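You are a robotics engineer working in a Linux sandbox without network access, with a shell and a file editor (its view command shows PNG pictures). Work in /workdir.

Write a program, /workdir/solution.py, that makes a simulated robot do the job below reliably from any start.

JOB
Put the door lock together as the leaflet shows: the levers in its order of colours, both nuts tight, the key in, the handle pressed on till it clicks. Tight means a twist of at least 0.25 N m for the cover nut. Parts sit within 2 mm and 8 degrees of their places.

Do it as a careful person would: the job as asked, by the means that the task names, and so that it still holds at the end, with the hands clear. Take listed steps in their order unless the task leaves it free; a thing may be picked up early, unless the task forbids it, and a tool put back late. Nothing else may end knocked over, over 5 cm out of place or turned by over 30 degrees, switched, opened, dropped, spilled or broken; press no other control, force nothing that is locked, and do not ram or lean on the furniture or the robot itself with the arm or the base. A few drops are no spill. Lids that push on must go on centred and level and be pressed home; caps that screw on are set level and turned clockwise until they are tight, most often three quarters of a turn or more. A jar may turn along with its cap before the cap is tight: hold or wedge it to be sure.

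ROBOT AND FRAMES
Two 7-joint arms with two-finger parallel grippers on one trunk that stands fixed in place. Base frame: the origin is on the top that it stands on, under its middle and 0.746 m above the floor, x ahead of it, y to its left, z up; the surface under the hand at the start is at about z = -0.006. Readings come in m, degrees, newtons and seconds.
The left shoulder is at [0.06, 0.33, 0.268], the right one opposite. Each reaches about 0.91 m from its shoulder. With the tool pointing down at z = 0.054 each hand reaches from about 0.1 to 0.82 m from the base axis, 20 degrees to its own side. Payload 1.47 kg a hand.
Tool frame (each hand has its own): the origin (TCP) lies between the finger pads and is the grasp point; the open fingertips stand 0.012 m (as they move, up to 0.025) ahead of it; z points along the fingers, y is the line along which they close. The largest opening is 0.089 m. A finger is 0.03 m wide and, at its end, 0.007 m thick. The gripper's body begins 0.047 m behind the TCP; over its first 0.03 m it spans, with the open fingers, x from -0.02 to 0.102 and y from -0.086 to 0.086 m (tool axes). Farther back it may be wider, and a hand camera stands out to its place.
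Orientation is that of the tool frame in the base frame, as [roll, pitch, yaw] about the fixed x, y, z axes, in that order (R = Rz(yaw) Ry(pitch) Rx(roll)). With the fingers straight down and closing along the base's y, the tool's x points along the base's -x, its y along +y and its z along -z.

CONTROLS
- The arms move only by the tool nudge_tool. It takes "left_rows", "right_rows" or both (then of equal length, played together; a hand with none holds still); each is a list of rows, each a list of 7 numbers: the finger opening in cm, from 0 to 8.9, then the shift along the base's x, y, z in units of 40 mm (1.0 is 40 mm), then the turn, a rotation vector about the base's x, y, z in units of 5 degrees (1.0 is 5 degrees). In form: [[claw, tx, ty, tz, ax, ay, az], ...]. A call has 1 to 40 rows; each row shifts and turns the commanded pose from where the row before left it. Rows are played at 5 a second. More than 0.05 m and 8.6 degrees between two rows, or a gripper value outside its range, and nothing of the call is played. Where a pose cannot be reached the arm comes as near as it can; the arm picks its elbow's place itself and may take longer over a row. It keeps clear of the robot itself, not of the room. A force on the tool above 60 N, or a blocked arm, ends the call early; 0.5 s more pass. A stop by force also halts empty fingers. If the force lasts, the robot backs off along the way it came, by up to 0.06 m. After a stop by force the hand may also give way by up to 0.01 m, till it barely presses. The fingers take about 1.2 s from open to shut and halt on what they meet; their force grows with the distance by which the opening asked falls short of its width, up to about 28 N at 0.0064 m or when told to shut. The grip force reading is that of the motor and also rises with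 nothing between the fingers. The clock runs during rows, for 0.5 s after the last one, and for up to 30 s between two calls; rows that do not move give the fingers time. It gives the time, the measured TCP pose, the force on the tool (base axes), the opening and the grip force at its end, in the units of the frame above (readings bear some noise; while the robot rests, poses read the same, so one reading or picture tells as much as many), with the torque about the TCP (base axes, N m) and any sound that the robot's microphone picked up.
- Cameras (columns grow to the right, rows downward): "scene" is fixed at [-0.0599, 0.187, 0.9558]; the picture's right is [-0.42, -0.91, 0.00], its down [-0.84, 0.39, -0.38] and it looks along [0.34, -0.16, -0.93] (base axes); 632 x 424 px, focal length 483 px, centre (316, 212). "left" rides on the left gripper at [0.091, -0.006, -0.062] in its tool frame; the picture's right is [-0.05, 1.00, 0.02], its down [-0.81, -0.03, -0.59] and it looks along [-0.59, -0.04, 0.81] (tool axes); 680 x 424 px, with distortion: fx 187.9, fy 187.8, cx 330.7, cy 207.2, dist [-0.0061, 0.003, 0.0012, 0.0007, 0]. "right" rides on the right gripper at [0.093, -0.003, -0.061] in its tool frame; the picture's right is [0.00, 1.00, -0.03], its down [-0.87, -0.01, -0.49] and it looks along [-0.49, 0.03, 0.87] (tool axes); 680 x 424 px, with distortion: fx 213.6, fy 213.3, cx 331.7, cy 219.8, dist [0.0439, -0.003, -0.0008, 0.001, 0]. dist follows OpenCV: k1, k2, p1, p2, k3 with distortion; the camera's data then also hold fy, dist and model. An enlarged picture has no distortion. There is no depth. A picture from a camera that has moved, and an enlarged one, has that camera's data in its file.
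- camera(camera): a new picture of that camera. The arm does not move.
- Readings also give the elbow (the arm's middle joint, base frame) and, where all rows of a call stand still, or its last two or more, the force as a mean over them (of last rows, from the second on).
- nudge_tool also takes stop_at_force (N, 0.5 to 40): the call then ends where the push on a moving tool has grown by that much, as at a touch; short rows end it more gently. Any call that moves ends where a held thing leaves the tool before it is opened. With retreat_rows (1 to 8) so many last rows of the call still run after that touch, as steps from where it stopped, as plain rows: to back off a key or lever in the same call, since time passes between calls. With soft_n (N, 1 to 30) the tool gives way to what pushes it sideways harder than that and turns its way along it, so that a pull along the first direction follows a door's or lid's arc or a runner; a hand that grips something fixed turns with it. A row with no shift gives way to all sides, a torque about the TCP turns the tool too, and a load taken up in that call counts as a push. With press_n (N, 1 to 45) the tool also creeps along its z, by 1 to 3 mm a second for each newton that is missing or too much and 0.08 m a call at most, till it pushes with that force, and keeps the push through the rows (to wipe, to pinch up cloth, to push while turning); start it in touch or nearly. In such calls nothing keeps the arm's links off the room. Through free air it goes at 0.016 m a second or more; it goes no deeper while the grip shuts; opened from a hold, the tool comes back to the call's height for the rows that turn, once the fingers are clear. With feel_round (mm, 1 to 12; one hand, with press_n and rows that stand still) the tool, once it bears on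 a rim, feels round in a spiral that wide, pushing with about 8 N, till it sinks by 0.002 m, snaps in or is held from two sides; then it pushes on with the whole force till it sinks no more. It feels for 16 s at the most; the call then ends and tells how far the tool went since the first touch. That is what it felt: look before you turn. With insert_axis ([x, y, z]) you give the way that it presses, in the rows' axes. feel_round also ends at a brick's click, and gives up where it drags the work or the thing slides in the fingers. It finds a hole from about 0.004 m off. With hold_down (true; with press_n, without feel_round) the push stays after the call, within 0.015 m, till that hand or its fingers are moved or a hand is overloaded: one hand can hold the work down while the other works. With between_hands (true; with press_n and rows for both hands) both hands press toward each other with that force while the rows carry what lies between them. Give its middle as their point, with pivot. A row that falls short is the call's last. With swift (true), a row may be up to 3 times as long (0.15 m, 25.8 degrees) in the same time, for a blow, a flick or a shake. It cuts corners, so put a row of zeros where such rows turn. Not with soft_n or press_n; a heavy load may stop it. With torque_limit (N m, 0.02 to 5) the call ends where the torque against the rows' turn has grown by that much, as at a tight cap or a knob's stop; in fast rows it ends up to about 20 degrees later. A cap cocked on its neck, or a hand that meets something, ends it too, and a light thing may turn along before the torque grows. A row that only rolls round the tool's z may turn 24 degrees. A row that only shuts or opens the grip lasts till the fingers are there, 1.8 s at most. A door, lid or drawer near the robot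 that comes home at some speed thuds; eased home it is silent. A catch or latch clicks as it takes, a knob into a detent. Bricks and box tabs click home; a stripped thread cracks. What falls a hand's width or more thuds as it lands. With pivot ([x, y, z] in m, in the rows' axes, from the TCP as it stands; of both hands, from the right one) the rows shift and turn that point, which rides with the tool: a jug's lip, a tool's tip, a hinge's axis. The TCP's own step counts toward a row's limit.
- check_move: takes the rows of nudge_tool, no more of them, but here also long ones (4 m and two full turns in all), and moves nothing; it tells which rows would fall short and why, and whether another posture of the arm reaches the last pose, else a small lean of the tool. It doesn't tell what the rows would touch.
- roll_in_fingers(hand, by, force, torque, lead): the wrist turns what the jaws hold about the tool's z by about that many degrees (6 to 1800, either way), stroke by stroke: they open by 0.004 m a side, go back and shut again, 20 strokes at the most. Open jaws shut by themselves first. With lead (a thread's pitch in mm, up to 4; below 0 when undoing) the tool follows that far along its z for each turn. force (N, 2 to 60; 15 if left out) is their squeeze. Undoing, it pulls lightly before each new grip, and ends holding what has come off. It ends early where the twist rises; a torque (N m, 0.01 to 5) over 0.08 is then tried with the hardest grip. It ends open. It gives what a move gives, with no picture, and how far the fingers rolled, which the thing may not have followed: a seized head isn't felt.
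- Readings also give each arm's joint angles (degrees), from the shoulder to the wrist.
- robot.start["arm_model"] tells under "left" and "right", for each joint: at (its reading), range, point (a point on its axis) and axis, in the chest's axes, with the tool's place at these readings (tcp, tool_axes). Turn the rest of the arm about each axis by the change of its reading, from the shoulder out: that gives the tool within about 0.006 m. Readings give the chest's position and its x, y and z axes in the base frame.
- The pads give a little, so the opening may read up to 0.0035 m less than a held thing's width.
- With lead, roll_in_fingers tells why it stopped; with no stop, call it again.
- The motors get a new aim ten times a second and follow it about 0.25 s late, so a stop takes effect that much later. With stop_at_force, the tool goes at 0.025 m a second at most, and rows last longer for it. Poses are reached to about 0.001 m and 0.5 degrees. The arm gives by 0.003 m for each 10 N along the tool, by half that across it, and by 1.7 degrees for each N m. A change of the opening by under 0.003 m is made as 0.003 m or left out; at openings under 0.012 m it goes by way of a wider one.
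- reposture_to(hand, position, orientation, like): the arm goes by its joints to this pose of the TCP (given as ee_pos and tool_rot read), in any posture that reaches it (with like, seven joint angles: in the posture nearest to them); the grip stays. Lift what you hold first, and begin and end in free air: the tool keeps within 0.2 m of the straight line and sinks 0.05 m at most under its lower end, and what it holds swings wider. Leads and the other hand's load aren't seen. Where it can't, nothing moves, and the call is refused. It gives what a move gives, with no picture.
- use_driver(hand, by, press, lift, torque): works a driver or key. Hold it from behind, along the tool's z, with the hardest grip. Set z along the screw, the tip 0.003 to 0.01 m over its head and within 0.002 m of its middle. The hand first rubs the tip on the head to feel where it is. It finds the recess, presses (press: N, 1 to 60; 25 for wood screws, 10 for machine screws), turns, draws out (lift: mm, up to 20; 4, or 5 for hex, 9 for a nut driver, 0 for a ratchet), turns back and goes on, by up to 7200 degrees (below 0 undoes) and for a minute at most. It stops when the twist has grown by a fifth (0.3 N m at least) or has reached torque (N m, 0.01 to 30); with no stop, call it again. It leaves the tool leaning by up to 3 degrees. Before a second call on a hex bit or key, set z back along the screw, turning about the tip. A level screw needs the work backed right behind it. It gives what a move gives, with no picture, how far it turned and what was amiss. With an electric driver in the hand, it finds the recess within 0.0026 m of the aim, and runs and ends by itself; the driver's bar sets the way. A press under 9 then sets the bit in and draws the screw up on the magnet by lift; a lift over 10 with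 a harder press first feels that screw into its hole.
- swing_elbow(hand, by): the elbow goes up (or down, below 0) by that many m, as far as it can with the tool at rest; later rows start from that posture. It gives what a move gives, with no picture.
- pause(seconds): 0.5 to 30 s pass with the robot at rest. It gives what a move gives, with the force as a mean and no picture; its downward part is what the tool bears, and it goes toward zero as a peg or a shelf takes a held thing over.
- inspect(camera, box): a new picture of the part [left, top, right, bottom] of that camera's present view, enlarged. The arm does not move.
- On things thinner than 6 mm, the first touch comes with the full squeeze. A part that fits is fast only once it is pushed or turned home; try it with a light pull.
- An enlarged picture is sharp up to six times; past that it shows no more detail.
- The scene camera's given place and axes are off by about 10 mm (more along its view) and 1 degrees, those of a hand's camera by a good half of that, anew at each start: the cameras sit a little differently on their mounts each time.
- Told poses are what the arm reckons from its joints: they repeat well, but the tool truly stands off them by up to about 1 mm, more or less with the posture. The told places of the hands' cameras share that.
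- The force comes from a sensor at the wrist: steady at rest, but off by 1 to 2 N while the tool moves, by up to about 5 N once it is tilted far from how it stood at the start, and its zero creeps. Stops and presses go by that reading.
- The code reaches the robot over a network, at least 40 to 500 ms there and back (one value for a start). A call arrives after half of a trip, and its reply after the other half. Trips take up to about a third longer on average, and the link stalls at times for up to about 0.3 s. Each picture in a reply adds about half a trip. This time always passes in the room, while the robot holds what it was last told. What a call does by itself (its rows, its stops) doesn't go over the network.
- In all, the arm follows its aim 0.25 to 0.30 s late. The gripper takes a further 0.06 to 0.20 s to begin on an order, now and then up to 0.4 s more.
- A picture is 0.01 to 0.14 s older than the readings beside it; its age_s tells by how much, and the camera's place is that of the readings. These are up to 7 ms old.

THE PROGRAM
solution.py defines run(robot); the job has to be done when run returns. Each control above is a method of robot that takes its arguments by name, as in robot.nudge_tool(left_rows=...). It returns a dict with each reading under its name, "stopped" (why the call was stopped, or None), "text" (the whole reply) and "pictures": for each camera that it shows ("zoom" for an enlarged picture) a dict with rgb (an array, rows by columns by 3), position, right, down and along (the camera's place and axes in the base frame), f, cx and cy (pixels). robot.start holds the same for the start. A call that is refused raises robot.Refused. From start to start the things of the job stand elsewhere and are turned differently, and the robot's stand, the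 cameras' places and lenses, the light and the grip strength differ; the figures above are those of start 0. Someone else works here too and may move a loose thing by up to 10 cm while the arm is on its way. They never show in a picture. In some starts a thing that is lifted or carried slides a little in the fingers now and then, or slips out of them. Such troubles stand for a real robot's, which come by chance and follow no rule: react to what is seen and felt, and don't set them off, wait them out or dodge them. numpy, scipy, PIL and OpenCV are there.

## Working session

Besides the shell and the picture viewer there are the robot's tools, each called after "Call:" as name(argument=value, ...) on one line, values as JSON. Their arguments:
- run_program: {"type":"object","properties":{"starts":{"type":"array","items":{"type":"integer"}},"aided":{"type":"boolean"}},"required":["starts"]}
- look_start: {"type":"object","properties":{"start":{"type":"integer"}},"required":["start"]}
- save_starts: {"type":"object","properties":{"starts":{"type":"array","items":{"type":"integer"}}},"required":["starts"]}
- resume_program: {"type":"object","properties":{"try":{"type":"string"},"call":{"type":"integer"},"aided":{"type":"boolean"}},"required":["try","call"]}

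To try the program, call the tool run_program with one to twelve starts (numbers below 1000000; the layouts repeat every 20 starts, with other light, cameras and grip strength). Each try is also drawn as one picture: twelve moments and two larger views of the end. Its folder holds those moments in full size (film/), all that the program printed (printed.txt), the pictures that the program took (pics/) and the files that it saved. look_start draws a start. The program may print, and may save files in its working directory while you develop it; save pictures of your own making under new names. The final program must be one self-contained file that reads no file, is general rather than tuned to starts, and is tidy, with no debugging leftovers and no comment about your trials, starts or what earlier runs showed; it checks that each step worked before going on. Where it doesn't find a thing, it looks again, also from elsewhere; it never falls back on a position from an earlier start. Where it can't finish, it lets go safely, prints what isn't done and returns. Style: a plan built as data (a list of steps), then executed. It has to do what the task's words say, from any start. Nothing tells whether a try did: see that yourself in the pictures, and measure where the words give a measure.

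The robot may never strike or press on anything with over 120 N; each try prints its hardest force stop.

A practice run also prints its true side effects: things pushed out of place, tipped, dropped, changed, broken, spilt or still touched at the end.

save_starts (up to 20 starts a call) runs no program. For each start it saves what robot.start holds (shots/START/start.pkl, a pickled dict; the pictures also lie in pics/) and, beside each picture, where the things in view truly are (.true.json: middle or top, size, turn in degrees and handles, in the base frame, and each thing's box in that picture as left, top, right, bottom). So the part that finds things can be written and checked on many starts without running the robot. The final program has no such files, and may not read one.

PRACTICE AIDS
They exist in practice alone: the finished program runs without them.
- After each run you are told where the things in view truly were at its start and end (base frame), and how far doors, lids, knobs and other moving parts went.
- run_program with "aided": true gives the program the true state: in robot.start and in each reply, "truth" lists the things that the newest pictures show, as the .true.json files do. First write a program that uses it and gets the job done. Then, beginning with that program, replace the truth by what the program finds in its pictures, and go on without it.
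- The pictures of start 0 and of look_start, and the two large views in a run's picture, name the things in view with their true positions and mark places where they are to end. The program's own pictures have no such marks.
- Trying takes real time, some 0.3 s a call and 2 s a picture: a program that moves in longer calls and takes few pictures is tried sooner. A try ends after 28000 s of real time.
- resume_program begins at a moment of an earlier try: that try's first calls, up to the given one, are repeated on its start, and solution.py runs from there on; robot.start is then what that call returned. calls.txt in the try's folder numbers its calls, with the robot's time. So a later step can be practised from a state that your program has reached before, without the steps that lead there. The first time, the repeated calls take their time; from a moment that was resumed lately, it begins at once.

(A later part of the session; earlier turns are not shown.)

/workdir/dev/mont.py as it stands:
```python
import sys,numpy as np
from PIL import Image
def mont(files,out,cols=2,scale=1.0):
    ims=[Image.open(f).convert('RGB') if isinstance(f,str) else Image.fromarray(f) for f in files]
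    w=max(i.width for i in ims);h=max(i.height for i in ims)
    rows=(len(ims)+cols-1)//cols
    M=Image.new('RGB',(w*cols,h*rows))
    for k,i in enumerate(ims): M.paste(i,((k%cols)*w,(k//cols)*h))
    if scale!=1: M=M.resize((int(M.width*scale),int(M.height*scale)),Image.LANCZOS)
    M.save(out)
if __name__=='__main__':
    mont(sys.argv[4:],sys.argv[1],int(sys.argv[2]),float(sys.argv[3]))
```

```bash
cd /workdir && cat src/40*.py src/45*.py src/50*.py src/55*.py
```

```text
# ---------------------------------------------------------------- measuring in pictures

@dataclass
class View:
    """An undistorted picture, its camera, the shapes that may hide things in it, and the pose of its hand."""
    rgb: np.ndarray
    camera: np.ndarray
    focal: float
    centre: np.ndarray
    screens: Shape
    tool: np.ndarray

    def __post_init__(self):
        self.tone = cv2.GaussianBlur(np.log(self.rgb.astype(np.float32) + 40), (0, 0), 0.7)
        self.station = tuple(np.rint(self.camera[:3, 3] / 10))

    def project(self, points):
        c = apply(inv(self.camera), points)
        return c[..., :2] / np.maximum(c[..., 2:], 1.0) * self.focal + self.centre

    def contains(self, uv, border=3):
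        return np.all((uv > border) & (uv < np.array(self.rgb.shape[1::-1]) - 1 - border), axis=-1)

    def merit(self, points):
        """How well each point shows: best from straight above, zero where hidden."""
        uv, eye = self.project(points), self.camera[:3, 3]
        merit = unit(eye - points)[:, 2] * self.contains(uv, 8)
        merit[merit > 0] *= ~self.screens.hides(points[merit > 0], eye)
        return merit

    def colours(self, points):
        """The colours of those points that show."""
        uv = self.project(points)
        uv = np.rint(uv[self.contains(uv) & ~self.screens.hides(points, self.camera[:3, 3])]).astype(int)
        return self.rgb[uv[:, 1], uv[:, 0]].astype(float)


@dataclass
class Probes:
    """Lines across a shape's edges, with the offsets and strengths of the picture's edges along each."""
    points: np.ndarray
    normals: np.ndarray
    weights: np.ndarray
    pixel: np.ndarray
    offsets: np.ndarray
    strengths: np.ndarray

    def nearest(self, shift, spread):
        """The most likely offset for each probe when it has moved by `shift`, and the belief in it."""
        belief = self.strengths * np.exp(-0.5 * ((self.offsets - shift[:, None]) / spread[:, None]) ** 2)
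        best = np.arange(len(belief)), belief.argmax(1)
        return self.offsets[best], belief[best]


def probe(shape, T, view, reach, limit=900):
    """Finds the picture's edges within `reach` of those of the shape at pose T."""
    eye = apply(inv(T), view.camera[:3, 3])
    edges = shape.edges[view.contains(view.project(apply(T, shape.edges[:, :3])), -60)]
    stride = len(edges) // (2 * limit) + 1
    p, t, w = Shape(edges[::stride], shape.solids).outline(eye)
    world = apply(T, p)
    keep = view.contains(view.project(world), 5) & ~view.screens.hides(world, view.camera[:3, 3], 1.0)
    p, t, w = p[keep], t[keep], w[keep] * stride
    if not len(p):
        return p, p, w, w, np.zeros((0, 5)), np.zeros((0, 5))
    m = unit(np.cross(t, eye - p))
    uv, ahead, aside = (view.project(apply(T, p + d)) for d in (0, 0.1 * t, 0.1 * m))
    along = unit(ahead - uv)
    across = along[:, ::-1] * (1, -1)
    rate = ((aside - uv) * across).sum(1) * 10
    across, pixel = across * np.sign(rate)[:, None], 1 / np.abs(rate)
    n = int(np.clip(reach / np.median(pixel), 3, 60)) + 3
    steps = np.arange(-n, n + 1)
    grid = uv[:, None] + steps[:, None] * across[:, None]
    strips = [cv2.remap(view.tone, (grid + k * along[:, None]).astype(np.float32), None, cv2.INTER_LINEAR,
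                        borderMode=cv2.BORDER_REPLICATE) for k in (-2, 0, 2)]
    mean = sum(strips) / 3
    slope = norm(mean[:, 2:] - mean[:, :-2]) / 2
    skew = norm(strips[2] - strips[0])[:, 2:-2] / 4
    left, mid, right = slope[:, :-2], slope[:, 1:-1], slope[:, 2:]
    peak = (mid > left) & (mid >= right)
    strength = peak * mid ** 2 / (mid ** 2 + 0.016 ** 2 + (2.5 * skew) ** 2) * (0.85 + 0.15 * np.tanh(mid / 0.1))
    offset = steps[2:-2] + peak * 0.5 * (left - right) / np.minimum(left - 2 * mid + right, -1e-9)
    best = np.arange(len(p))[:, None], np.argsort(-strength, axis=1)[:, :5]
    return p, m, w, pixel, offset[best] * pixel[:, None], strength[best]


def probe_all(shape, T, views, reach):
    return Probes(*map(np.concatenate, zip(*(probe(shape, T, view, reach) for view in views))))


@dataclass
class Fit:
    """A measured pose, the share of the shape's edges that the pictures bear out, and how much of it shows."""
    pose: np.ndarray
    score: float = 0.0
    seen: float = 0.0
    size: float = 1.0


def best_start(probes, J, reach, slack):
    """The shift and turn, on a coarse grid, that brings most probes onto an edge."""
    pick = slice(None, None, len(J) // 250 + 1)
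    w, J = probes.weights[pick], J[pick] * slack
    gain, axes = np.linalg.eigh(J.T @ (J * w[:, None]) / w.sum())
    gain, axes = np.sqrt(np.maximum(gain[-3:], 1e-9)), axes[:, -3:]
    step = max(reach / 9, 0.2)
    spans = [np.arange(-n, n + 1) * step / g for g in gain for n in [int(min(0.7 * reach, 2.5 * g) / step)]]
    grid = np.stack(np.meshgrid(*spans), -1).reshape(-1, 3) @ axes.T
    bins = np.arange(-60, 61) * step / 3
    table = (probes.strengths[pick, :, None] * np.exp(-0.5 * ((probes.offsets[pick, :, None] - bins) / step) ** 2))
    index = np.clip(np.rint(grid @ J.T * 3 / step).astype(int) + 60, 0, 120)
    score = table.max(1)[np.arange(len(J)), index] @ w / w.sum() - 0.004 * norm(grid) ** 2
    return grid[score.argmax()] * slack, step


def fit(shape, guess, views, slack, reach=3.0, stretch=1e-6):
    """Lays a shape's edges onto the pictures' edges.

    `slack` tells how far the guess may be off along and about the shape's axes, `stretch` how far its size.
    """
    slack = np.r_[slack, stretch]
    total = np.zeros(7)
    for stage, span in enumerate((reach, max(reach / 3, 1.0), 0.8)):
        probes = probe_all(shape.scaled(1 + total[6]), guess @ twist(total), views, span)
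        if len(probes.points) < 12:
            return Fit(guess)
        p, m = probes.points, probes.normals
        J = np.c_[m, np.radians(np.cross(p, m)), (p * m).sum(1)]
        x, coarse = best_start(probes, J, reach, slack) if stage == 0 else (np.zeros(7), span / 3)
        fine = 0.1 + 0.5 * probes.pixel
        for blur in np.geomspace(1.5 * coarse, 0.03, 8):
            offset, belief = probes.nearest(J @ x, fine + blur)
            w = belief * probes.weights / (fine + blur) ** 2 / 8
            x = np.linalg.solve(J.T @ (J * w[:, None]) + np.diag(slack ** -2), J.T @ (w * offset) - total / slack ** 2)
        total += x
    belief = probes.nearest(J @ x, 1.6 * fine)[1]
    return Fit(guess @ twist(total), belief @ probes.weights / probes.weights.sum(), probes.weights.sum(), 1 + total[6])
# ---------------------------------------------------------------- searching pictures for a shape

class Chart:
    """Pictures redrawn as seen from straight above, at any height, to search for things that lie level."""
    DIRECTIONS = 12

    def __init__(self, views, low, high, cell=1.25):
        self.views, self.low, self.cell, self.pitch = views, np.array(low[:2], float), cell, 2.4 * cell
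        self.cells = ((np.array(high[:2]) - self.low) / self.cell).astype(int)
        self.layers = {}

    def picture(self, z):
        """The plane at height z, two pixels a cell, each from the view that sees it best, and that view's number."""
        size, step = tuple(2 * self.cells), self.cell / 2
        x, y = (np.linspace(a, a + n * self.cell, n // 4) for a, n in zip(self.low, self.cells))
        points = np.stack([*np.meshgrid(x, y), np.full((len(y), len(x)), z)], -1).reshape(-1, 3)
        merit = np.array([view.merit(points) for view in self.views])
        source = np.where(merit.max(0) > 0, merit.argmax(0), 255).astype(np.uint8).reshape(len(y), -1)
        source = cv2.resize(source, size, interpolation=cv2.INTER_NEAREST)
        plane = np.array([[step, 0, self.low[0] - step / 2], [0, step, self.low[1] - step / 2], [0, 0, z], [0, 0, 1]])
        tone = np.zeros((*source.shape, 3), np.float32)
        for k, view in enumerate(self.views):
            lens = np.array([[view.focal, 0, view.centre[0], 0], [0, view.focal, view.centre[1], 0], [0, 0, 1, 0]])
            blur = max(0.5 * step * view.focal / abs(view.camera[2, 3] - z), 0.1)
            warped = cv2.warpPerspective(cv2.GaussianBlur(view.tone, (0, 0), blur), lens @ inv(view.camera) @ plane,
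                                         size, flags=cv2.INTER_LINEAR | cv2.WARP_INVERSE_MAP,
                                         borderMode=cv2.BORDER_REPLICATE)
            cv2.copyTo(warped, np.uint8(source == k), tone)
        return tone, source

    def layer(self, level):
        """For each direction, how surely an edge that runs that way lies at each cell."""
        if level not in self.layers:
            tone, source = self.picture(level * self.pitch)
            gx, gy = (cv2.Sobel(tone, -1, k, 1 - k, scale=1 / 8) for k in (1, 0))
            c, s = (cv2.blur(v @ np.ones(3, np.float32), (3, 3)) for v in (gy * gy - gx * gx, -2 * gx * gy))
            power = np.hypot(c, s) + 1e-12
            strength = power / (power + 0.016 ** 2 + 0.15 * cv2.dilate(power, np.ones((5, 5))))
            strength[cv2.morphologyEx(source, cv2.MORPH_GRADIENT, np.ones((5, 5))) > 0] = 0
            maps = []
            for a in np.arange(self.DIRECTIONS, dtype=np.float32) * np.float32(2 * np.pi / self.DIRECTIONS):
                aligned = np.clip(2.5 * (c * np.cos(a) + s * np.sin(a)) / power - 1.4, 0, 1)
                fine = cv2.dilate(np.uint8(255 * strength * aligned), np.ones((3, 3)))
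                maps.append(cv2.resize(fine, tuple(self.cells), interpolation=cv2.INTER_AREA))
            self.layers[level] = np.uint8(np.clip(maps - 0.5 * np.mean(maps, axis=0, dtype=np.float32), 0, 255))
        return self.layers[level]

    def search(self, shape, z, yaws, count, allowed=None):
        """The likeliest poses of a shape at height z, within a range of yaws, whose middle is at an allowed place."""
        span = yaws[1] - yaws[0]
        p, t, w = shape.outline(np.array([0.0, 0.0, 1e5]))
        pick = np.searchsorted(np.cumsum(w), (np.arange(90) + 0.5) * w.sum() / 90)
        middle = np.r_[(p.min(0) + p.max(0))[:2] / 2, 0]
        p, t = p[pick] - middle, t[pick]
        reach = int(norm(p[:, :2]).max() / self.cell) + 2
        levels = np.rint((p[:, 2] + z) / self.pitch).astype(int)
        layers = {k: np.pad(self.layer(k), ((0, 0), (reach, reach), (reach, reach))) for k in set(levels)}
        nx, ny = self.cells
        best, best_yaw = np.zeros((ny, nx), np.uint16), np.zeros((ny, nx), np.float32)
        for yaw in np.linspace(*yaws, int(np.radians(span) * reach / 1.6) + 1, endpoint=False):
            shifts = np.rint(apply(pose(yaw=yaw), p)[:, :2] / self.cell).astype(int) + reach
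            ways = np.rint((np.degrees(np.arctan2(t[:, 1], t[:, 0])) + yaw) * self.DIRECTIONS / 180).astype(int)
            score = np.zeros_like(best)
            for (i, j), level, way in zip(shifts, levels, ways % self.DIRECTIONS):
                score += layers[level][way, j:j + ny, i:i + nx]
            best_yaw[score > best] = yaw
            np.maximum(best, score, out=best)
        if allowed:
            spots = self.low + self.cell * np.mgrid[:nx:4, :ny:4].T
            best *= cv2.resize(np.uint8(allowed(np.insert(spots, 2, z, axis=-1))), (nx, ny))
        found = []
        for _ in range(count):
            j, i = np.unravel_index(best.argmax(), best.shape)
            spot = pose(*(self.low + self.cell * np.array([i, j])), z, best_yaw[j, i])
            found += [spot @ pose(yaw=flip) @ pose(*-middle) for flip in (0, 180) if flip < span or not flip]
            cv2.circle(best, (int(i), int(j)), 7, 0, -1)
        return found

    def candidates(self, shape, z, yaws=(0, 360), count=6, allowed=None, height_slack=0.7, stretch=1e-6):
        """Searches for a shape, and rates each find by the pictures from the two places that see it best."""
        stations = [list(group) for _, group in itertools.groupby(self.views, lambda view: view.station)]
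        slack, found = (2, 2, height_slack, 0.1, 0.1, 4), []
        for guess in self.search(shape, z, yaws, count, allowed):
            points = apply(guess, shape.sample(30))
            merit = np.array([np.max([view.merit(points) for view in views], axis=0).mean() for views in stations])
            best = np.argsort(-merit)[:2]
            fits = [fit(shape, guess, stations[k], slack, 2.4 * self.cell, stretch) for k in best]
            found.append(replace(fits[0], score=np.average([f.score for f in fits], weights=merit[best] ** 3 + 1e-9)))
        return sorted(found, key=lambda f: -f.score)
# ---------------------------------------------------------------- room for the arms

CLUTTER = 85.0
HOVER = 100.0
UNSEEN_LEAFLET = pose(430, 0, 0, -90) @ LEAFLET_SLOPE, (-900, 0, -300), (900, 330, 0)
HOME = {"left": np.array([5.0, -20, 0, 70, 0, 130, 0]), "right": np.array([-40.0, -35, 20, 80, 0, 135, 0])}
PARKED = {hand: arm_spheres(other, HOME[other])[:2] for hand, other in (HANDS, HANDS[::-1])}


def box_distance(points, low, high):
    """Distance from an upright box, negative inside it."""
    beyond = np.maximum(np.subtract(low, points), np.subtract(points, high))
    return norm(np.maximum(beyond, 0)) + np.minimum(beyond.max(-1), 0)


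def sphere_gap(centres, radii, others, other_radii, axis=(-1, -2)):
    """The least gap between two sets of spheres; with axis -1, for each of the first set."""
    squares = ((centres ** 2).sum(-1)[..., None] + (others ** 2).sum(-1)[..., None, :]
               - 2 * centres @ np.swapaxes(others, -1, -2))
    return (np.sqrt(np.maximum(squares, 0)) - radii[:, None] - other_radii).min(axis)


def joint_path(*stations):
    return np.vstack([np.linspace(a, b, int(np.abs(b - a).max() / 5) + 3) for a, b in itertools.pairwise(stations)])


@dataclass
class Room:
    """What the arms keep clear of. Walls are taken to stand just beyond what has been seen of the table."""
    table: float = -5.0
    right: float = -440.0
    back: float = 660.0
    blocks: dict = field(default_factory=lambda: {"leaflet": UNSEEN_LEAFLET})

    def distance(self, points):
        pole = norm(points[..., :2] - (-40, 0)) - np.where(points[..., 2] < 110, 65, 45)
        gaps = [points[..., 1] - self.right, self.back - points[..., 0], pole]
        return np.min(gaps + [box_distance(apply(inv(T), points), *ends) for T, *ends in self.blocks.values()], axis=0)

    def clearance(self, hand, q, load=None):
        """How near an arm comes to the room or the robot. A load, as points on the tool, also clears the clutter."""
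        centres, radii, links = arm_spheres(hand, q)
        arm, near, far = (links > 0) & (links < 7), links < 2, links > 4
        gaps = [(self.distance(centres) - radii)[..., (links > 0) & (links < 8)].min(-1),
                (centres[..., arm, 2] - radii[arm]).min(-1) - self.table - CLUTTER,
                sphere_gap(centres[..., far, :], radii[far], centres[..., near, :], radii[near]),
                sphere_gap(centres, radii, *PARKED[hand])]
        if load is not None:
            tool = link_poses(hand, q)[-1]
            points = load @ np.swapaxes(tool[..., :3, :3], -1, -2) + tool[..., None, :3, 3]
            gaps += [self.distance(points).min(-1), 4 * (points[..., 2].min(-1) - self.table - CLUTTER),
                     sphere_gap(points, np.zeros(len(load)), centres[..., near, :], radii[near])]
        return np.min(gaps, axis=0)

    def strain(self, hand, q):
        """How awkward each posture is; infinite where it would touch something."""
        gap = self.clearance(hand, q)
        spare = np.c_[np.minimum(q - JOINT_LOW, JOINT_HIGH - q), q[:, 3] - 23]
        cost = (q[:, 2] ** 2 + q[:, 4] ** 2) / 80 ** 2 + 5 * np.exp(-spare / 12).sum(1) + 8 * np.exp(-gap / 20)
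        return np.where(gap > 5, cost, np.inf)

    def best_posture(self, hand, high, low=None):
        """The strain and joint angles at tool pose `high`, from which the tool can go straight on to `low`."""
        q = postures(hand, high)
        below = q if low is None else postures(hand, low)
        if not len(q) or not len(below):
            return np.inf, None
        jump = np.abs(q[:, None] - below)[..., [0, 2, 4, 6]].max(-1)
        cost = (self.strain(hand, q) + (self.strain(hand, below) + (jump / 25) ** 4).min(1)) / 2
        return cost.min(), q[cost.argmin()]


def route(room, hand, start, goal, load, other=None):
    """Postures that lead from start to goal, each reached by turning all joints evenly, or None."""
    def gaps(q):
        gap = room.clearance(hand, q, load)
        return gap if other is None else np.minimum(gap, sphere_gap(*arm_spheres(hand, q)[:2], *other))

    def free(a, b):
        path = joint_path(a, b)
        trail = link_poses(hand, path)[-1][:, :3, 3]
        chord = np.linspace(trail[0], trail[-1], 20)
        if norm(trail[:, None] - chord).min(1).max() > 170 or trail[:, 2].min() < chord[:, 2].min() - 40:
            return False
        gap = gaps(path)
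        gone = np.arange(len(gap)) - 2
        return np.all(gap >= np.minimum(15, np.minimum(gap[0] + gone, gap[-1] + gone[::-1])))

    if other is not None and sphere_gap(*arm_spheres(hand, goal)[:2], *other) < 0:
        return None
    if free(start, goal):
        return [goal]
    lifts = np.array([(0, -up, 0, -out, 0, up + out, 0) for up, out in ((6, 0), (3, 10), (15, 0), (10, 20), (25, -10))])
    lifted = (np.linspace(start, goal, 5)[:, None] + lifts).reshape(-1, 7)
    scatter = np.random.default_rng(0).normal(size=(24, *lifted.shape)) * np.linspace(5, 40, 24)[:, None, None]
    vias = np.vstack([lifted, np.r_[start[:6], goal[6]], np.r_[goal[:6], start[6]], *(lifted + scatter)])
    trees = [[start]], [[goal]]
    for via in vias[gaps(vias) > 15]:
        nearest = [sorted(tree, key=lambda way: 40 * len(way) + norm(way[-1] - via))[:3] for tree in trees]
        out, back = ways = [next((way + [via] for way in some if free(way[-1], via)), None) for some in nearest]
        if out and back:
            return out[1:] + back[-2::-1]
        for tree, way in zip(trees, ways):
            tree += [way] if way else []
    return None
# ---------------------------------------------------------------- driving an arm

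WIDE_OPEN = 89.0
BARE_HAND = np.array([(x, y, 25.0) for x in (-16, 16) for y in (-45, 45)] + [(102, 0, -47)])


class Setback(Exception):
    """Something went wrong that a fresh attempt may mend."""


def camera_pose(picture):
    T = pose(*1000 * np.asarray(picture["position"]))
    T[:3, :3] = Rotation.from_matrix(np.c_[picture["right"], picture["down"], picture["along"]]).as_matrix()
    return T


class Arm:
    """One arm with its gripper and its camera."""

    def __init__(self, robot, hand, readings, room):
        self.robot, self.hand, self.readings, self.room = robot, hand, readings, room
        self.other = self.part = self.hold = self.held = None
        self.aim, self.opening, self.calibrated = self.tool, WIDE_OPEN, False
        self.lens = robot.camera(camera=hand)["pictures"][hand]
        self.told_mount = self.mount = inv(self.tool) @ camera_pose(self.lens)

    def reading(self, name):
        return np.array(self.readings[f"{self.hand}_{name}"], float)

    @property
    def tool(self):
        T = pose(*1000 * self.reading("ee_pos"))
        T[:3, :3] = Rotation.from_euler("xyz", self.reading("tool_rot"), degrees=True).as_matrix()
        return T

    @property
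    def joints(self):
        return self.reading("joint angles") * JOINT_SIGN[self.hand]

    @property
    def gap(self):
        return 1000 * float(self.reading("finger_gap"))

    @property
    def load(self):
        """Points of the hand and of what it holds, in the tool's frame."""
        return BARE_HAND if self.part is None else np.vstack([BARE_HAND, apply(self.held, self.part.shape.sample(40))])

    def call(self, control, **arguments):
        try:
            reply = getattr(self.robot, control)(**arguments)
        except self.robot.Refused as refusal:
            raise Setback(f"the robot refused {control}: {refusal}") from refusal
        self.readings.update(reply)
        return reply

    def move(self, *targets, step=25.0, turn=8.0, **options):
        """Goes straight through the tool poses, by at most `step` and `turn` a row."""
        rows = []
        for a, b in itertools.pairwise((self.aim, *targets)):
            shift, swing = b[:3, 3] - a[:3, 3], turn_of(b @ inv(a))
            n = int(max(norm(shift) / step, norm(swing) / turn)) + 1
            rows += [[self.opening / 10, *(shift / 40 / n).tolist(), *(swing / 5 / n).tolist()]] * n
        for first in range(0, len(rows), 40):
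            reply = self.call("nudge_tool", **{f"{self.hand}_rows": rows[first:first + 40]}, **options)
            if reply["stopped"]:
                break
        arrived = not reply["stopped"] and "press_n" not in options and norm((self.tool - targets[-1])[:3, 3]) < 3
        self.aim = targets[-1] if arrived else self.tool
        if not arrived and not options:
            raise Setback(f"the {self.hand} hand did not get there: {reply['stopped'] or 'out of reach'}")
        return reply

    def lower(self, depth, force=4.0, step=1.0):
        """Goes straight down until it touches something; tells whether it did."""
        return bool(self.move(pose(z=-depth) @ self.aim, step=step, stop_at_force=force)["stopped"])

    def rise(self):
        """Lifts the hand and its load straight up, clear of the things on the table."""
        lack = self.room.table + HOVER - apply(self.aim, self.load)[:, 2].min()
        if lack > 1:
            self.move(pose(z=lack / 3) @ self.aim, step=8)
            self.move(pose(z=2 * lack / 3) @ self.aim)

    def grip(self, opening):
        if opening != self.opening:
            self.opening = float(opening)
            self.call("nudge_tool", **{f"{self.hand}_rows": [[self.opening / 10] + [0.0] * 6]})

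    def follow(self, stations):
        for q in stations:
            T = link_poses(self.hand, q)[-1]
            reply = self.call("reposture_to", hand=self.hand, position=(T[:3, 3] / 1000).tolist(),
                              orientation=Rotation.from_matrix(T[:3, :3]).as_euler("xyz", degrees=True).tolist(),
                              like=(q * JOINT_SIGN[self.hand]).tolist())
            self.aim = self.tool if reply["stopped"] else T
            if reply["stopped"]:
                raise Setback(f"the {self.hand} arm was stopped: {reply['stopped']}")

    def go(self, goal):
        """Goes to a posture through free air."""
        other = arm_spheres(self.other.hand, self.other.joints)[:2]
        stations = route(self.room, self.hand, self.joints, goal, self.load, other)
        if not stations:
            raise Setback(f"the {self.hand} arm finds no free way")
        self.follow(stations)

    def travel(self, goal):
        """Goes to a posture once the other arm is out of the way."""
        other = self.other
        if norm(other.joints - HOME[other.hand]) > 20:
            other.go(HOME[other.hand])
        self.go(goal)

    def look(self, points, margin=1.1):
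        """An enlarged picture that holds as many of the points as the camera sees."""
        lens = self.lens
        ahead = apply(inv(self.tool @ self.mount), points)
        ahead = np.clip(ahead / np.maximum(ahead[:, 2:], 1), -2, 2)
        matrix = np.array([[lens["f"], 0, lens["cx"]], [0, lens.get("fy", lens["f"]), lens["cy"]], [0, 0, 1]])
        uv = cv2.projectPoints(ahead, np.zeros(3), np.zeros(3), matrix, np.array(lens.get("dist", [0] * 5), float))[0]
        size = np.array(lens["rgb"].shape[1::-1])
        low, high = np.clip([uv.min((0, 1)), uv.max((0, 1))], 0, size)
        half = size * np.clip(margin * ((high - low) / size).max(), 1 / 6, 0.9) / 2
        middle = np.clip((low + high) / 2, half, size - half)
        frame = np.rint(np.r_[middle - half, middle + half]).astype(int).tolist()
        picture = self.call("inspect", camera=self.hand, box=frame)["pictures"]["zoom"]
        tool = camera_pose(picture) @ inv(self.told_mount)
        return View(picture["rgb"], tool @ self.mount, picture["f"], np.array([picture["cx"], picture["cy"]]) - 0.5,
                    draw_fingers(self.gap).weighted(0).moved(tool), tool)

    def calibrate(self):
        """Finds how the camera truly sits on the hand from pictures of the fingers."""
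        if self.calibrated:
            return
        self.grip(WIDE_OPEN)
        fingers = draw_fingers(self.gap)
        points = fingers.edges[:, :3]
        views = [replace(self.look(apply(self.tool, points[side * points[:, 1] > 0]), 1.4), screens=Shape())
                 for side in (-1, 1)]
        tool, slack = views[-1].tool, (4, 4, 4, 0.6, 0.6, 0.6)
        starts = (tool @ pose(*shift) for shift in itertools.product((-9, -3, 3, 9), repeat=3))
        best = max((fit(fingers, start, views, slack, 8) for start in starts), key=lambda f: f.score)
        best = fit(fingers, best.pose, views, slack, 1)
        if best.score < 0.55:
            raise Setback(f"the {self.hand} camera cannot make out the fingers")
        self.mount, self.calibrated = inv(best.pose) @ tool @ self.mount, True
```

```bash
cd /workdir && cat src/60*.py src/65*.py src/70*.py; cat solution.py; cat dev/hooks.py; cat dev/ld.py; cat build.sh
```

```text
# ---------------------------------------------------------------- the parts, their grips and their seats

LEVER_HUES = {"red": 355, "yellow": 45, "green": 120, "blue": 222}
LEVER_LABEL = np.array([(x, y, LEVER_THICKNESS) for x in range(11, 22, 2) for y in range(-4, 7, 2)])


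@dataclass
class Grip:
    """The point between the fingertips and the tool's heading, in a part's frame, and the width that is held."""
    frame: np.ndarray
    width: float

    @property
    def tool(self):
        return self.frame @ DOWN @ pose(z=-fingertip(self.width))


def grips(point, width, *headings):
    return [Grip(pose(*point, heading), width) for heading in headings]


def resized(T, size):
    return pose(*T[:3, 3] * (size - 1)) @ T


@dataclass(eq=False)
class Part:
    """A thing on the table.

    seat: its place in the case's frame; entry: the height in that frame at which it may first touch on its way in;
    period: the turn after which it looks the same, 0 if it is round; rest: its height over the table at the start;
    berth: middle and radius of the area on the stand where it waits; flat: the fingertips feel for what it lies on;
    drop: how far over its seat the fingers run out of room; mate: the part that it goes onto.
    """
    name: str
    shape: Shape
    seat: np.ndarray = field(default_factory=pose)
    entry: float = RIM
    grips: list = ()
    period: float = 360
    rest: float = 0.0
    berth: tuple = None
    flat: bool = False
    drop: float = 0.0
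    mate: str = None
    colour: str = None
    place: np.ndarray = None
    fitted: np.ndarray = None
    lost: bool = True

    def scaled(self, size):
        return replace(self, shape=self.shape.scaled(size), seat=resized(self.seat, size), entry=self.entry * size,
                       grips=[Grip(resized(grip.frame, size), grip.width * size) for grip in self.grips],
                       rest=self.rest * size)

    @property
    def middle(self):
        points = self.shape.edges[:, :3]
        return (points.min(0) + points.max(0)) / 2

    def alike(self, T):
        """The poses in which it looks as it does in T."""
        return [T @ pose(yaw=yaw) for yaw in range(0, 360, self.period or 15)]


def list_parts(size):
    parts = [
        Part("case", draw_case()),
        Part("stand", draw_stand()),
        Part("cover", draw_cover(), pose(z=RIM), 39.5,
             grips((4, -5.8, 3.8), 15.13, 0, 180) + grips((7.7, -3, 3.8), 32.63, 90, -90), rest=15.5),
        Part("latch bolt", draw_latch(), pose(56.4, 31.0, FLOOR), RIM, grips((14.8, -1.5, 10.5), 29.63, 90, -90)),
        Part("dead bolt", draw_dead_bolt(), pose(52.2, -11.65, FLOOR), RIM, grips((16.75, 0, 6), 33.5, 90, -90)),
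        *(Part(f"{colour} lever", draw_lever(), pose(*PIVOT, 6.2), RIM, grips((41, 0, 0.2), 24.9, 0, 180),
               rest=15, flat=True, colour=colour) for colour in LEVER_HUES),
        Part("rose", draw_rose(), pose(*HUB, LID), 59.4, grips((0, 0, 1.2), 40.6, 0), 0, flat=True, mate="spindle"),
        Part("follower", draw_follower(), pose(*HUB, FLOOR), RIM,
             grips((0, 0, 16), 18.3, 0, 180) + grips((0, 0, 20), 18.3, 90, -90)),
        *(Part(f"{which} nut", draw_nut(), pose(*stud, LID), 39.5, grips((0, 0, 10.5), 22.9, 0), 0, mate="case")
          for which, stud in zip(("first", "second"), STUDS)),
        Part("spacer", draw_spacer(), pose(*PIVOT, 17.2), RIM, grips((0, 0, 0.6), 15.56, 0), 0, flat=True, mate="case"),
        Part("handle", draw_handle(), pose(*HUB, 35.4), 59.4, grips((-12, 0, 31), 17.8, 0, 180),
             rest=STAND_TOP, berth=(15, 30, 40), mate="spindle"),
        Part("spring", draw_spring(), pose(41.7, 26.1, 14.1), 28, grips((0, 0, -2.6), 11.3, 0), 180,
             rest=26.3, berth=(50, -16, 38), drop=9),
        Part("key", draw_key(), pose(*KEYWAY, FLOOR), LID, grips((0, 0, 52), 4.6, 90, -90),
             rest=2.9, berth=(-14.75, -18.35, 5), mate="cover"),
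        Part("spindle", draw_spindle(), pose(*HUB, FLOOR), LID, grips((0, 0, 43), 7.68, 0), 90,
             rest=2.9, berth=(-67.7, -18.3, 5), mate="follower"),
    ]
    return {part.name: part.scaled(size) for part in parts}


def colour_of(pixels):
    """The lever colour that the pixels show, if any."""
    if len(pixels):
        hue, saturation, _ = cv2.cvtColor(np.float32([[np.median(pixels, axis=0)]]), cv2.COLOR_RGB2HSV)[0, 0]
        if saturation > 0.08:
            return min(LEVER_HUES, key=lambda colour: abs(wrap(hue - LEVER_HUES[colour])))
    return None
# ---------------------------------------------------------------- finding things on the bench

SURVEY_X, SURVEY_HEIGHT = 330.0, 400.0


def overhead(x, y, z, yaws=range(0, 360, 30)):
    """Camera poses that look straight down; at yaw 0 the hand is on the camera's left."""
    return [pose(x, y, z, yaw + 180) @ DOWN for yaw in yaws]


def around(point, reach):
    return np.array([(*corner, 0) for corner in rectangle(-reach, reach, -reach, reach)]) + point


class Bench:
    """The two arms, and what is known of the things on the table."""

    def __init__(self, robot):
        self.room, self.size, self.parts = Room(), 1.0, list_parts(1.0)
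        readings = dict(robot.start)
        left, right = self.arms = [Arm(robot, hand, readings, self.room) for hand in HANDS]
        left.other, right.other = right, left
        centres, radii, _ = arm_spheres(right.hand, right.joints)
        self.room.right = min(self.room.right, (centres[:, 1] - radii).min())
        self.views, self.mistakes = [], []

    @property
    def case(self):
        return self.parts["case"]

    def visit(self, cameras):
        """Brings the hand that gets there most easily to one of the camera poses."""
        options = [(*self.room.best_posture(arm.hand, camera @ inv(arm.mount)), arm)
                   for camera in cameras for arm in self.arms if arm.part is None]
        options = [(cost + norm(q - arm.joints) / 300, q, arm) for cost, q, arm in options if cost < np.inf]
        for _, q, arm in sorted(options, key=lambda option: option[0])[:4]:
            with contextlib.suppress(Setback):
                arm.travel(q)
                arm.grip(WIDE_OPEN)
                arm.calibrate()
                return arm
        raise Setback("no camera gets to where it should look")

    def sweep(self, x, y, yaws):
        """Pictures of a strip across the table, if a camera gets over it."""
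        with contextlib.suppress(Setback):
            arm = self.visit(overhead(x, y, SURVEY_HEIGHT, yaws))
            for across, along in itertools.product(((-340, 20), (-20, 340)), ((-300, -50), (-70, 180))):
                tile = [(*corner, SURVEY_HEIGHT) for corner in rectangle(*across, *along)]
                self.views.append(arm.look(apply(arm.tool @ arm.mount, tile), 1.0))

    def gauge(self):
        """Finds the case; seen from several heights, it tells the parts' size and the table's height."""
        shape = draw_case()
        chart = Chart(self.views, (10, -800), (640, 540), 2.5)
        rough = chart.candidates(shape, self.room.table, height_slack=6, stretch=0.03)[0]
        x, y, self.room.table = rough.pose[:3, 3]
        self.room.right = min(self.room.right, y - 100)
        lows = [pose(x, y, self.room.table + 85, yaw) @ pose(-15) @ DOWN for yaw in range(0, 360, 30)]
        cost, q, arm, low = min(((*self.room.best_posture(arm.hand, pose(z=120) @ low, low), arm, low)
                                 for arm in self.arms for low in lows), key=lambda option: option[0])
        if rough.score < 0.45 or cost == np.inf:
            raise Setback("the case is not to be found")
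        arm.travel(q)
        arm.calibrate()
        eyes, fits = [], [rough]
        for height in (120, 80, 40, 0):
            arm.move(pose(z=height) @ low)
            view = arm.look(apply(rough.pose, shape.sample(200)))
            fits.append(fit(shape.scaled(rough.size), fits[-1].pose, [view], (4, 4, 4, 0.5, 0.5, 2), 6))
            eyes.append(view.camera[:3, 3])
            if fits[-1].score < 0.45:
                raise Setback("the case is not where it was seen")
        arm.rise()
        rays = np.array([found.pose[:3, 3] for found in fits[1:]]) - eyes
        spread = rays - rays.mean(0)
        stretch = -np.sum(spread * eyes) / np.sum(spread ** 2)
        x, y, self.room.table = eyes[-1] + stretch * rays[-1]
        self.size = stretch * rough.size
        self.parts = list_parts(self.size)
        self.note(self.case, pose(x, y, self.room.table, yaw_of(fits[-1].pose)))

    def note(self, part, place):
        part.place, part.lost = place, False
        self.room.right = min(self.room.right, apply(place, part.shape.edges[:, :3])[:, 1].min() - 40)

    def free_of_others(self, part, points):
        """Which points lie neither on another thing nor where this part was sought in vain."""
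        free = self.room.distance(points) > -60
        for other in self.parts.values():
            if other is not part and not other.lost and other.fitted is None and not (part.berth and other.name == "stand"):
                edges = other.shape.edges[:, :2]
                free &= box_distance(apply(inv(other.place), points)[..., :2], edges.min(0), edges.max(0)) > 2
        for name, spot in self.mistakes:
            free &= (norm(points[..., :2] - spot[:2]) > 6) | (name != part.name)
        return free

    def find(self, part, chart):
        """Searches a chart for a part, and notes where it is."""
        yaws, allowed = (0, part.period), lambda points: self.free_of_others(part, points)
        if part.berth:
            stand = self.parts["stand"].place
            middle = apply(stand, (*np.multiply(part.berth[:2], self.size), part.rest))
            yaws, allowed = yaw_of(stand) + np.array([-45, 45]), lambda points: norm(points - middle) < part.berth[2]
        for found in chart.candidates(part.shape, self.room.table + part.rest, yaws, 8, allowed):
            label = apply(found.pose, LEVER_LABEL)
            view = max(chart.views, key=lambda view: view.merit(label).sum())
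            if found.score > 0.36 and part.colour in (None, colour_of(view.colours(label))):
                self.note(part, found.pose)
                return found

    def close_chart(self, point, reach, cell):
        """A chart of the table round a point, from fresh pictures."""
        arm = self.visit(overhead(*point[:2], self.room.table + 300))
        views = [arm.look(around(corner, 0.6 * reach), 1.0) for corner in around(point, reach / 2)]
        return Chart(views, point - reach, point + reach, cell)

    def find_parts(self):
        y = self.case.place[1, 3]
        chart = Chart(self.views, (10, y - 520), (640, y + 520))
        for part in self.parts.values():
            if part.lost and not part.berth:
                self.find(part, chart)
        if not self.parts["stand"].lost:
            chart = self.close_chart(apply(self.parts["stand"].place, (0, 10, 40)), 110, 0.7)
            for part in self.parts.values():
                if part.lost and part.berth:
                    self.find(part, chart)

    def read_leaflet(self, shift=0.0):
        """Finds the leaflet, and reads the order of the levers' colours from its panels."""
        y = self.case.place[1, 3] + shift
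        arm = self.visit([pose(320, y, 380, -90) @ rotation(0, 48) @ DOWN @ pose(yaw=roll)
                          for roll in (0, 30, 150, 180, 210, 330)])
        views = [arm.look(apply(arm.tool @ arm.mount, around((x, 0, 400), 200)), 1.0) for x in (-160, 160)]
        chart = Chart(self.views + views, (400, y - 400), (760, y + 400), 2.5)
        fits = []
        for size in np.arange(0.8, 1.2, 0.02):
            sheet = draw_leaflet().scaled(size)
            for guess in chart.search(Shape(sheet.edges[sheet.edges[:, 2] < 175 * size]), self.room.table, (-120, -60), 2):
                found = fit(sheet, guess, views, (4, 4, 1, 0.3, 0.3, 2), 8, 0.01)
                fits.append(replace(found, size=size * found.size))
        best = max(fits, key=lambda found: found.score * min(found.seen, 500))
        if best.score < 0.62:
            raise Setback("the leaflet is not to be found")
        sheet = best.pose @ LEAFLET_SLOPE
        self.room.blocks["leaflet"] = sheet, best.size * np.array([-222, 0, -300]), best.size * np.array([222, 322, 0])
        self.room.back = apply(sheet, (0, 322 * best.size, 0))[0] + 20
        order = []
        for label in LEAFLET_LABELS:
            patch = apply(sheet, best.size * np.vstack([around((*label, 0), reach) for reach in (0.5, 1, 1.5, 2, 2.5)]))
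            order.append(colour_of(np.vstack([view.colours(patch) for view in views + [arm.look(patch)]])))
        if set(order) != set(LEVER_HUES):
            raise Setback("the leaflet's colours cannot be read")
        return order

    def fence(self):
        """Keeps the arms away from whatever stands to the left of this job's things."""
        left = max(apply(part.place, part.middle)[1] for part in self.parts.values() if not part.lost)
        sheet, low, high = UNSEEN_LEAFLET
        self.room.blocks["other leaflet"] = sheet, low, (-left - 70, *high[1:])
        self.room.blocks["other job"] = pose(), (130, left + 70, -50), (700, 1200, self.room.table + CLUTTER)

    def survey(self):
        for y, yaw in ((250, 180), (20, 0), (-190, 0)):
            self.sweep(SURVEY_X, y, [yaw])
        self.gauge()
        if self.case.place[1, 3] < -100:
            self.sweep(SURVEY_X, self.room.right + 60, [0])
        order = self.read_leaflet()
        self.find_parts()
        self.fence()
        return order
# ---------------------------------------------------------------- handling the parts

def assembly(bench):
    """The case with what is in it so far, in the case's frame."""
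    return sum((part.shape.moved(part.fitted).weighted(0.5) for part in bench.parts.values()
                if part.fitted is not None), bench.case.shape)


def obstacles(bench, but):
    """Points on all things other than one."""
    shapes = [part.shape.moved(part.place) for part in bench.parts.values()
              if part not in (but, bench.case) and not part.lost and part.fitted is None]
    return sum(shapes, assembly(bench).moved(bench.case.place)).surface()


def leeway(tool, gap, points):
    """How near the hand comes to the points."""
    points = apply(inv(tool), points)
    points[:, 1] = np.abs(points[:, 1])
    near = points[box_distance(points, (-20, 0, -100), (102, gap / 2 + 42, 25)) < 20]
    return min(box_distance(near, *corners).min(initial=20) for corners in hand_boxes(gap))


def approach(bench, arm, part, place, grip):
    """The cheapest way for an arm to hold a part at a place: cost, the part's pose, and the posture over it."""
    points, options = obstacles(bench, part), []
    for T in part.alike(place):
        low = T @ grip.tool
        strain, q = bench.room.best_posture(arm.hand, pose(z=bench.room.table + HOVER + 5 - T[2, 3]) @ low, low)
        options.append((strain + 3 * np.exp(-leeway(low, grip.width + 5, points) / 2), T, q))
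    return min(options, key=lambda option: option[0])


def choose(bench, part):
    """The arm and the grip that suit both where the part lies and where it goes."""
    options = []
    for arm, grip in itertools.product(bench.arms, part.grips):
        cost, place, q = approach(bench, arm, part, part.place, grip)
        cost += approach(bench, arm, part, bench.case.place @ part.seat, grip)[0]
        options.append((cost, arm, grip, place, q))
    cost, *choice = min(options, key=lambda option: option[0])
    if cost == np.inf:
        raise Setback(f"no hand can bring the {part.name} to its seat")
    return choice


def measure(arm, name, shape, guess, slack, reach):
    found = fit(shape, guess, [arm.look(apply(guess, shape.sample(200)), 1.2)], slack, reach)
    if found.score < 0.3:
        raise Setback(f"the {name} is not where it should be")
    return found.pose


def measure_held(arm):
    """Looks how the part sits in the fingers."""
    frame = arm.hold.frame
    guess = arm.tool @ arm.held @ frame
    found = measure(arm, arm.part.name, arm.part.shape.moved(inv(frame)), guess, (1.5, 0.3, 0.5, 0.5, 1.5, 0.7), 3)
    arm.held = inv(arm.tool) @ found @ inv(frame)


def pick(bench, part):
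    arm, grip, part.place, q = choose(bench, part)
    arm.travel(q)
    arm.calibrate()
    arm.grip(grip.width + np.clip(leeway(part.place @ grip.tool, grip.width, obstacles(bench, part)), 5, 12))
    top = part.shape.edges[:, 2].max() - grip.frame[2, 3]
    part.place = measure(arm, part.name, part.shape, part.place, (3, 3, 0.7, 0.3, 0.3, 3 if part.period else 0.01), 5)
    arm.move(pose(z=top + 15) @ part.place @ grip.tool)
    part.place = measure(arm, part.name, part.shape, part.place, (1, 1, 0.7, 0.3, 0.3, 1 if part.period else 0.01), 2)
    arm.move(pose(z=top + 3) @ part.place @ grip.tool)
    if part.flat:
        arm.lower(top + 6, 3, 0.6)
        arm.move(pose(z=grip.frame[2, 3]) @ arm.aim)
    elif arm.lower(top + 3, 5, 3):
        raise Setback(f"the fingers met something beside the {part.name}")
    arm.grip(0)
    arm.part, arm.hold, arm.held = part, grip, inv(grip.tool)
    measure_held(arm)
    arm.rise()
    measure_held(arm)
    return arm


def measure_case(bench, arm):
    shape = assembly(bench)
    if arm.part:
        shape += arm.part.shape.weighted(0).moved(inv(bench.case.place) @ arm.tool @ arm.held)
    bench.case.place = measure(arm, "case", shape, bench.case.place, (2, 2, 1, 0.1, 0.1, 2), 4)


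def offer(bench, arm, part):
    """Brings the held part just over its entry; gives its seat in the case's frame."""
    _, place, q = approach(bench, arm, part, bench.case.place @ part.seat, arm.hold)
    seat = inv(bench.case.place) @ place
    arm.travel(q)
    for height in (25, 3):
        measure_case(bench, arm)
        measure_held(arm)
        arm.move(bench.case.place @ pose(z=part.entry + height - seat[2, 3]) @ seat @ inv(arm.held))
    return seat


def set_in(bench, part):
    arm = pick(bench, part)
    seat = offer(bench, arm, part)
    arm.lower(part.entry + 3 - seat[2, 3] - (part.drop or -1.5))
    print("depth", (inv(bench.case.place @ seat) @ arm.tool @ arm.held)[:3, 3])
    arm.grip(arm.hold.width + 5)
    arm.part = None
    arm.move(pose(z=part.entry + 25 - seat[2, 3]) @ arm.aim, step=8)
    measure_case(bench, arm)
    rest = assembly(bench).weighted(0).moved(inv(seat))
    found = measure(arm, part.name, part.shape + rest, bench.case.place @ seat, (0.7, 0.7, 0.4, 0.2, 0.2, 1 if part.period else 0.01), 2)
    part.fitted = inv(bench.case.place) @ found
    print(part.name, (inv(seat) @ part.fitted)[:3, 3], turn_of(inv(seat) @ part.fitted))
    arm.rise()
import sys; sys.path.insert(0,'/workdir/dev')
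import hooks
from lock import *
def run(robot):
    try:
        b=Bench(robot)
        order=b.survey(); print(order,b.size,b.room.table)
        for k,c in enumerate(order): b.parts[c+' lever'].seat[2,3]+=k*LEVER_THICKNESS*b.size
        for n in ['latch bolt','follower','spring','dead bolt']+[c+' lever' for c in order]+['spacer','cover']:
            hooks.checkpoint(n,b,order=order)
            set_in(b,b.parts[n])
        hooks.checkpoint('first nut',b,order=order)
    finally: hooks.save(truth=robot.start.get('truth'))
"""dev only: logs calls, stores views and checkpoints"""
import pickle,time,os,glob,sys,traceback,numpy as np,cv2
import lock as K
np.set_printoptions(precision=2,suppress=True,linewidth=200)
import builtins
LOG=open('log.txt','a',buffering=1)
def print(*a): builtins.print(*a,file=LOG)
def both(*a): print('PRINT',*a); STATE['echo'] and builtins.print(*a)
K.print=both
VIEWS=[];FITS=[];STATE={'tag':'','verbose':True,'echo':False};CK={}
def pack(v,**k):
    return dict(jpg=cv2.imencode('.jpg',v.rgb[...,::-1],[cv2.IMWRITE_JPEG_QUALITY,96,cv2.IMWRITE_JPEG_SAMPLING_FACTOR,cv2.IMWRITE_JPEG_SAMPLING_FACTOR_444])[1],camera=v.camera,focal=v.focal,centre=v.centre,tool=v.tool,**k)
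_look=K.Arm.look
def look(self,*a,**k):
    v=_look(self,*a,**k); v.n=len(VIEWS)
    VIEWS.append(pack(v,hand=self.hand,gap=self.gap,tag=STATE['tag'],call=N[0],q={h:np.array(self.readings[h+'_joint angles'])*K.JOINT_SIGN[h] for h in K.HANDS},truth=self.readings.get('truth')))
    return v
K.Arm.look=look
_call=K.Arm.call
N=[2]
def call(self,control,**a):
    N[0]+=1
    try: r=_call(self,control,**a)
    except K.Setback as e: print('   #%d REFUSED'%N[0],e); raise
    if control in('inspect','camera'): return r
    ex=[l for l in r['text'].split('\n') if l.strip() and not l.startswith(('left_','right_','chest','time_s')) and 'allow' not in l]
    o={k:v for k,v in a.items() if not k.endswith('rows') and k not in('hand','position','orientation','like')}
    if STATE['verbose'] or r['stopped']:
        print('   #%d t%.0f %s %s'%(N[0],self.readings['time_s'],self.hand[0],control[:5]),self.tool[:3,3].round(1),'g%.1f'%self.gap,'F',self.reading('ft_force'),*( [self.joints.round(),'cl%.0f'%self.room.clearance(self.hand,self.joints)] if control=='reposture_to' else []),o or '',' '.join(ex).replace(': the force on the tool changed by as much as was asked; the commanded pose now lies on the row\'s line, as far along as the tool got',' TOUCH')[:500])
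    return r
K.Arm.call=call
_move=K.Arm.move
MISS=[]
def move(self,*t,**k):
    r=_move(self,*t,**k)
    if not r['stopped']: MISS.append((N[0],*(self.tool-t[-1])[:3,3],*K.turn_of(self.tool@K.inv(t[-1]))))
    return r
K.Arm.move=move
_fit=K.fit
def fit(shape,guess,views,*a,**k):
    f=_fit(shape,guess,views,*a,**k); fr=sys._getframe(1); who=fr.f_code.co_name
    if who not in('candidates','calibrate','read_leaflet','<genexpr>','<listcomp>','find_leaflet'):
        D=K.inv(guess)@f.pose; name=fr.f_locals.get('name',who)
        print('      fit%d v%s %s: %.2f seen %.0f'%(len(FITS),getattr(views[-1],'n','?'),name,f.score,f.seen),D[:3,3],K.turn_of(D),'' if abs(f.size-1)<1e-4 else 'size %.4f'%f.size)
        FITS.append(dict(name=name,shape=K.Shape(shape.edges.astype(np.float32),shape.solids),guess=guess,views=[getattr(v,'n',None) for v in views],fit=f,args=(a,k)))
    return f
K.fit=fit
_cand=K.Chart.candidates
def cand(self,*a,**k):
    R=_cand(self,*a,**k); p=sys._getframe(1).f_locals.get('part')
    print('   cand',p.name if p else '',' '.join('%.2f(%d,%d,%d)'%(f.score,*f.pose[:2,3],K.yaw_of(f.pose)) for f in R[:5]))
    return R
K.Chart.candidates=cand
K.Arm.__getstate__=lambda s:{k:({a:b for a,b in v.items() if a!='pictures'} if k=='readings' else dict(v,rgb=np.zeros((424,680,0))) if k=='lens' else v) for k,v in s.__dict__.items() if k!='robot'}
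K.Bench.__getstate__=lambda s:dict(s.__dict__,views=[])
def checkpoint(tag,bench,**k):
    STATE['tag']=tag; CK[tag]=pickle.dumps(dict(bench=bench,N=N[0],**k)); print('== %s call %d cpu %.0f'%(tag,N[0],time.process_time()))
def restore(robot,run,tag):
    D=pickle.loads(pickle.load(open(glob.glob('/workdir/runs/%s*/ck.pkl'%run)[0],'rb'))[tag]); b=D['bench']
    r=dict(robot.pause(seconds=.5)); N[0]=D['N']+1
    for a in b.arms: a.robot,a.readings=robot,r
    new=K.list_parts(b.size)
    for n,p in new.items():
        for f in KEEP:
            if hasattr(b.parts[n],f): setattr(p,f,getattr(b.parts[n],f))
    for a in b.arms:
        if a.part: a.part=new[a.part.name]
    b.parts=new
    return D
KEEP=('place','fitted','lost')
def save(**k):
    pickle.dump(CK,open('ck.pkl','wb')); pickle.dump(dict(views=VIEWS,fits=FITS,miss=MISS,**k),open('views.pkl','wb'))
from lock import *
import pickle,glob,time
from mont import mont
np.set_printoptions(precision=2,suppress=True,linewidth=170)
def unpack(d):
    v=View(np.ascontiguousarray(cv2.imdecode(d['jpg'],1)[...,::-1]),d['camera'],d['focal'],d['centre'],draw_fingers(d['gap']).weighted(0).moved(d['tool']),d['tool']);v.d=d;return v
def load(n,s=None):
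    f=glob.glob('/workdir/runs/%03d_start%s/views.pkl'%(n,s or '*'))[0]; return pickle.load(open(f,'rb'))
def draw(shape,T,v,k=1,gam=1,im=None):
    if im is None: im=cv2.resize((255*(v.rgb/255.)**gam).astype(np.uint8),None,fx=k,fy=k,interpolation=cv2.INTER_CUBIC)
    P=Probes(*probe(shape,T,v,1))
    if len(P.points):
        b=P.nearest(np.zeros(len(P.points)),1.6*(.1+.5*P.pixel))[1]
        for u,x in zip(v.project(apply(T,P.points)),b): cv2.circle(im,tuple(np.rint(((u+.5)*k-.5)*8).astype(int)),6,(0,255,0) if x>.5 else (255,0,0),-1,cv2.LINE_AA,3)
    return im
from tr import truth
def survey(s):
    f=sorted(glob.glob('/workdir/runs/00[679]_start%d/views.pkl'%s))[-1];D=pickle.load(open(f,'rb'))
    V=[unpack(d) for d in D['views']];T=truth(s%20)
    for d in D['views']:
        for t in d['truth'] or []:
            if not any(o['name']==t['name'] for o in T): T.append(t)
    TT={}
    for d in D['views'][::-1]+[D]:
        for t in d['truth'] or []:
            n=t['name']
            if n in TT and n=='cover nut' and norm(np.subtract(TT[n]['centre'],t['centre']))>.01: n+=' 2'
            TT.setdefault(n,t)
    return V,TT
def rectv(v,F,xr,yr,k=3,gam=.7):
    xs=np.arange(xr[0],xr[1],1/k);ys=np.arange(yr[1],yr[0],-1/k)
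    P=np.stack([*np.meshgrid(xs,ys),np.zeros((len(ys),len(xs)))],-1)
    return np.uint8(255*(cv2.remap(v.rgb,v.project(apply(F,P)).astype(np.float32),None,cv2.INTER_CUBIC)/255)**gam)
def tpose(t,z=None): return pose(t['centre'][0]*1000,t['centre'][1]*1000,t['foot_top_z'][0]*1000 if z is None else z,t['yaw'])
def show(D,ids,out='a.png',cols=3,scale=1,gam=.7,plain=False):
    ims=[]
    for i in ids:
        F=D['fits'][i];v=unpack(D['views'][F['views'][-1]])
        im=draw(Shape() if plain else Shape(F['shape'].edges.astype(float),F['shape'].solids).scaled(F['fit'].size),F['fit'].pose,v,1,gam)
        cv2.putText(im,'%d %s %.2f'%(i,F['name'],F['fit'].score),(4,20),0,.7,(0,255,255),2);ims.append(im)
    mont(ims,out,cols,scale)
def showv(D,ids,out='a.png',cols=3,scale=1,gam=.7):
    ims=[]
    for i in ids:
        im=np.uint8(255*(unpack(D['views'][i]).rgb/255)**gam);cv2.putText(im,'v%d'%i,(4,20),0,.7,(0,255,255),2);ims.append(im)
    mont(ims,out,cols,scale)
def ck(run,tag): return pickle.loads(pickle.load(open(glob.glob('/workdir/runs/%s*/ck.pkl'%run)[0],'rb'))[tag])
#!/bin/bash
# concatenates src/*.py into dev/lock.py; with "final" also into solution.py
cd /workdir
python3 - <<'P'
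import glob
open('dev/lock.py','w').write('\n\n'.join(open(f).read() for f in sorted(glob.glob('src/*.py'))))
P
[ "$1" = final ] && cp dev/lock.py solution.py
true
```

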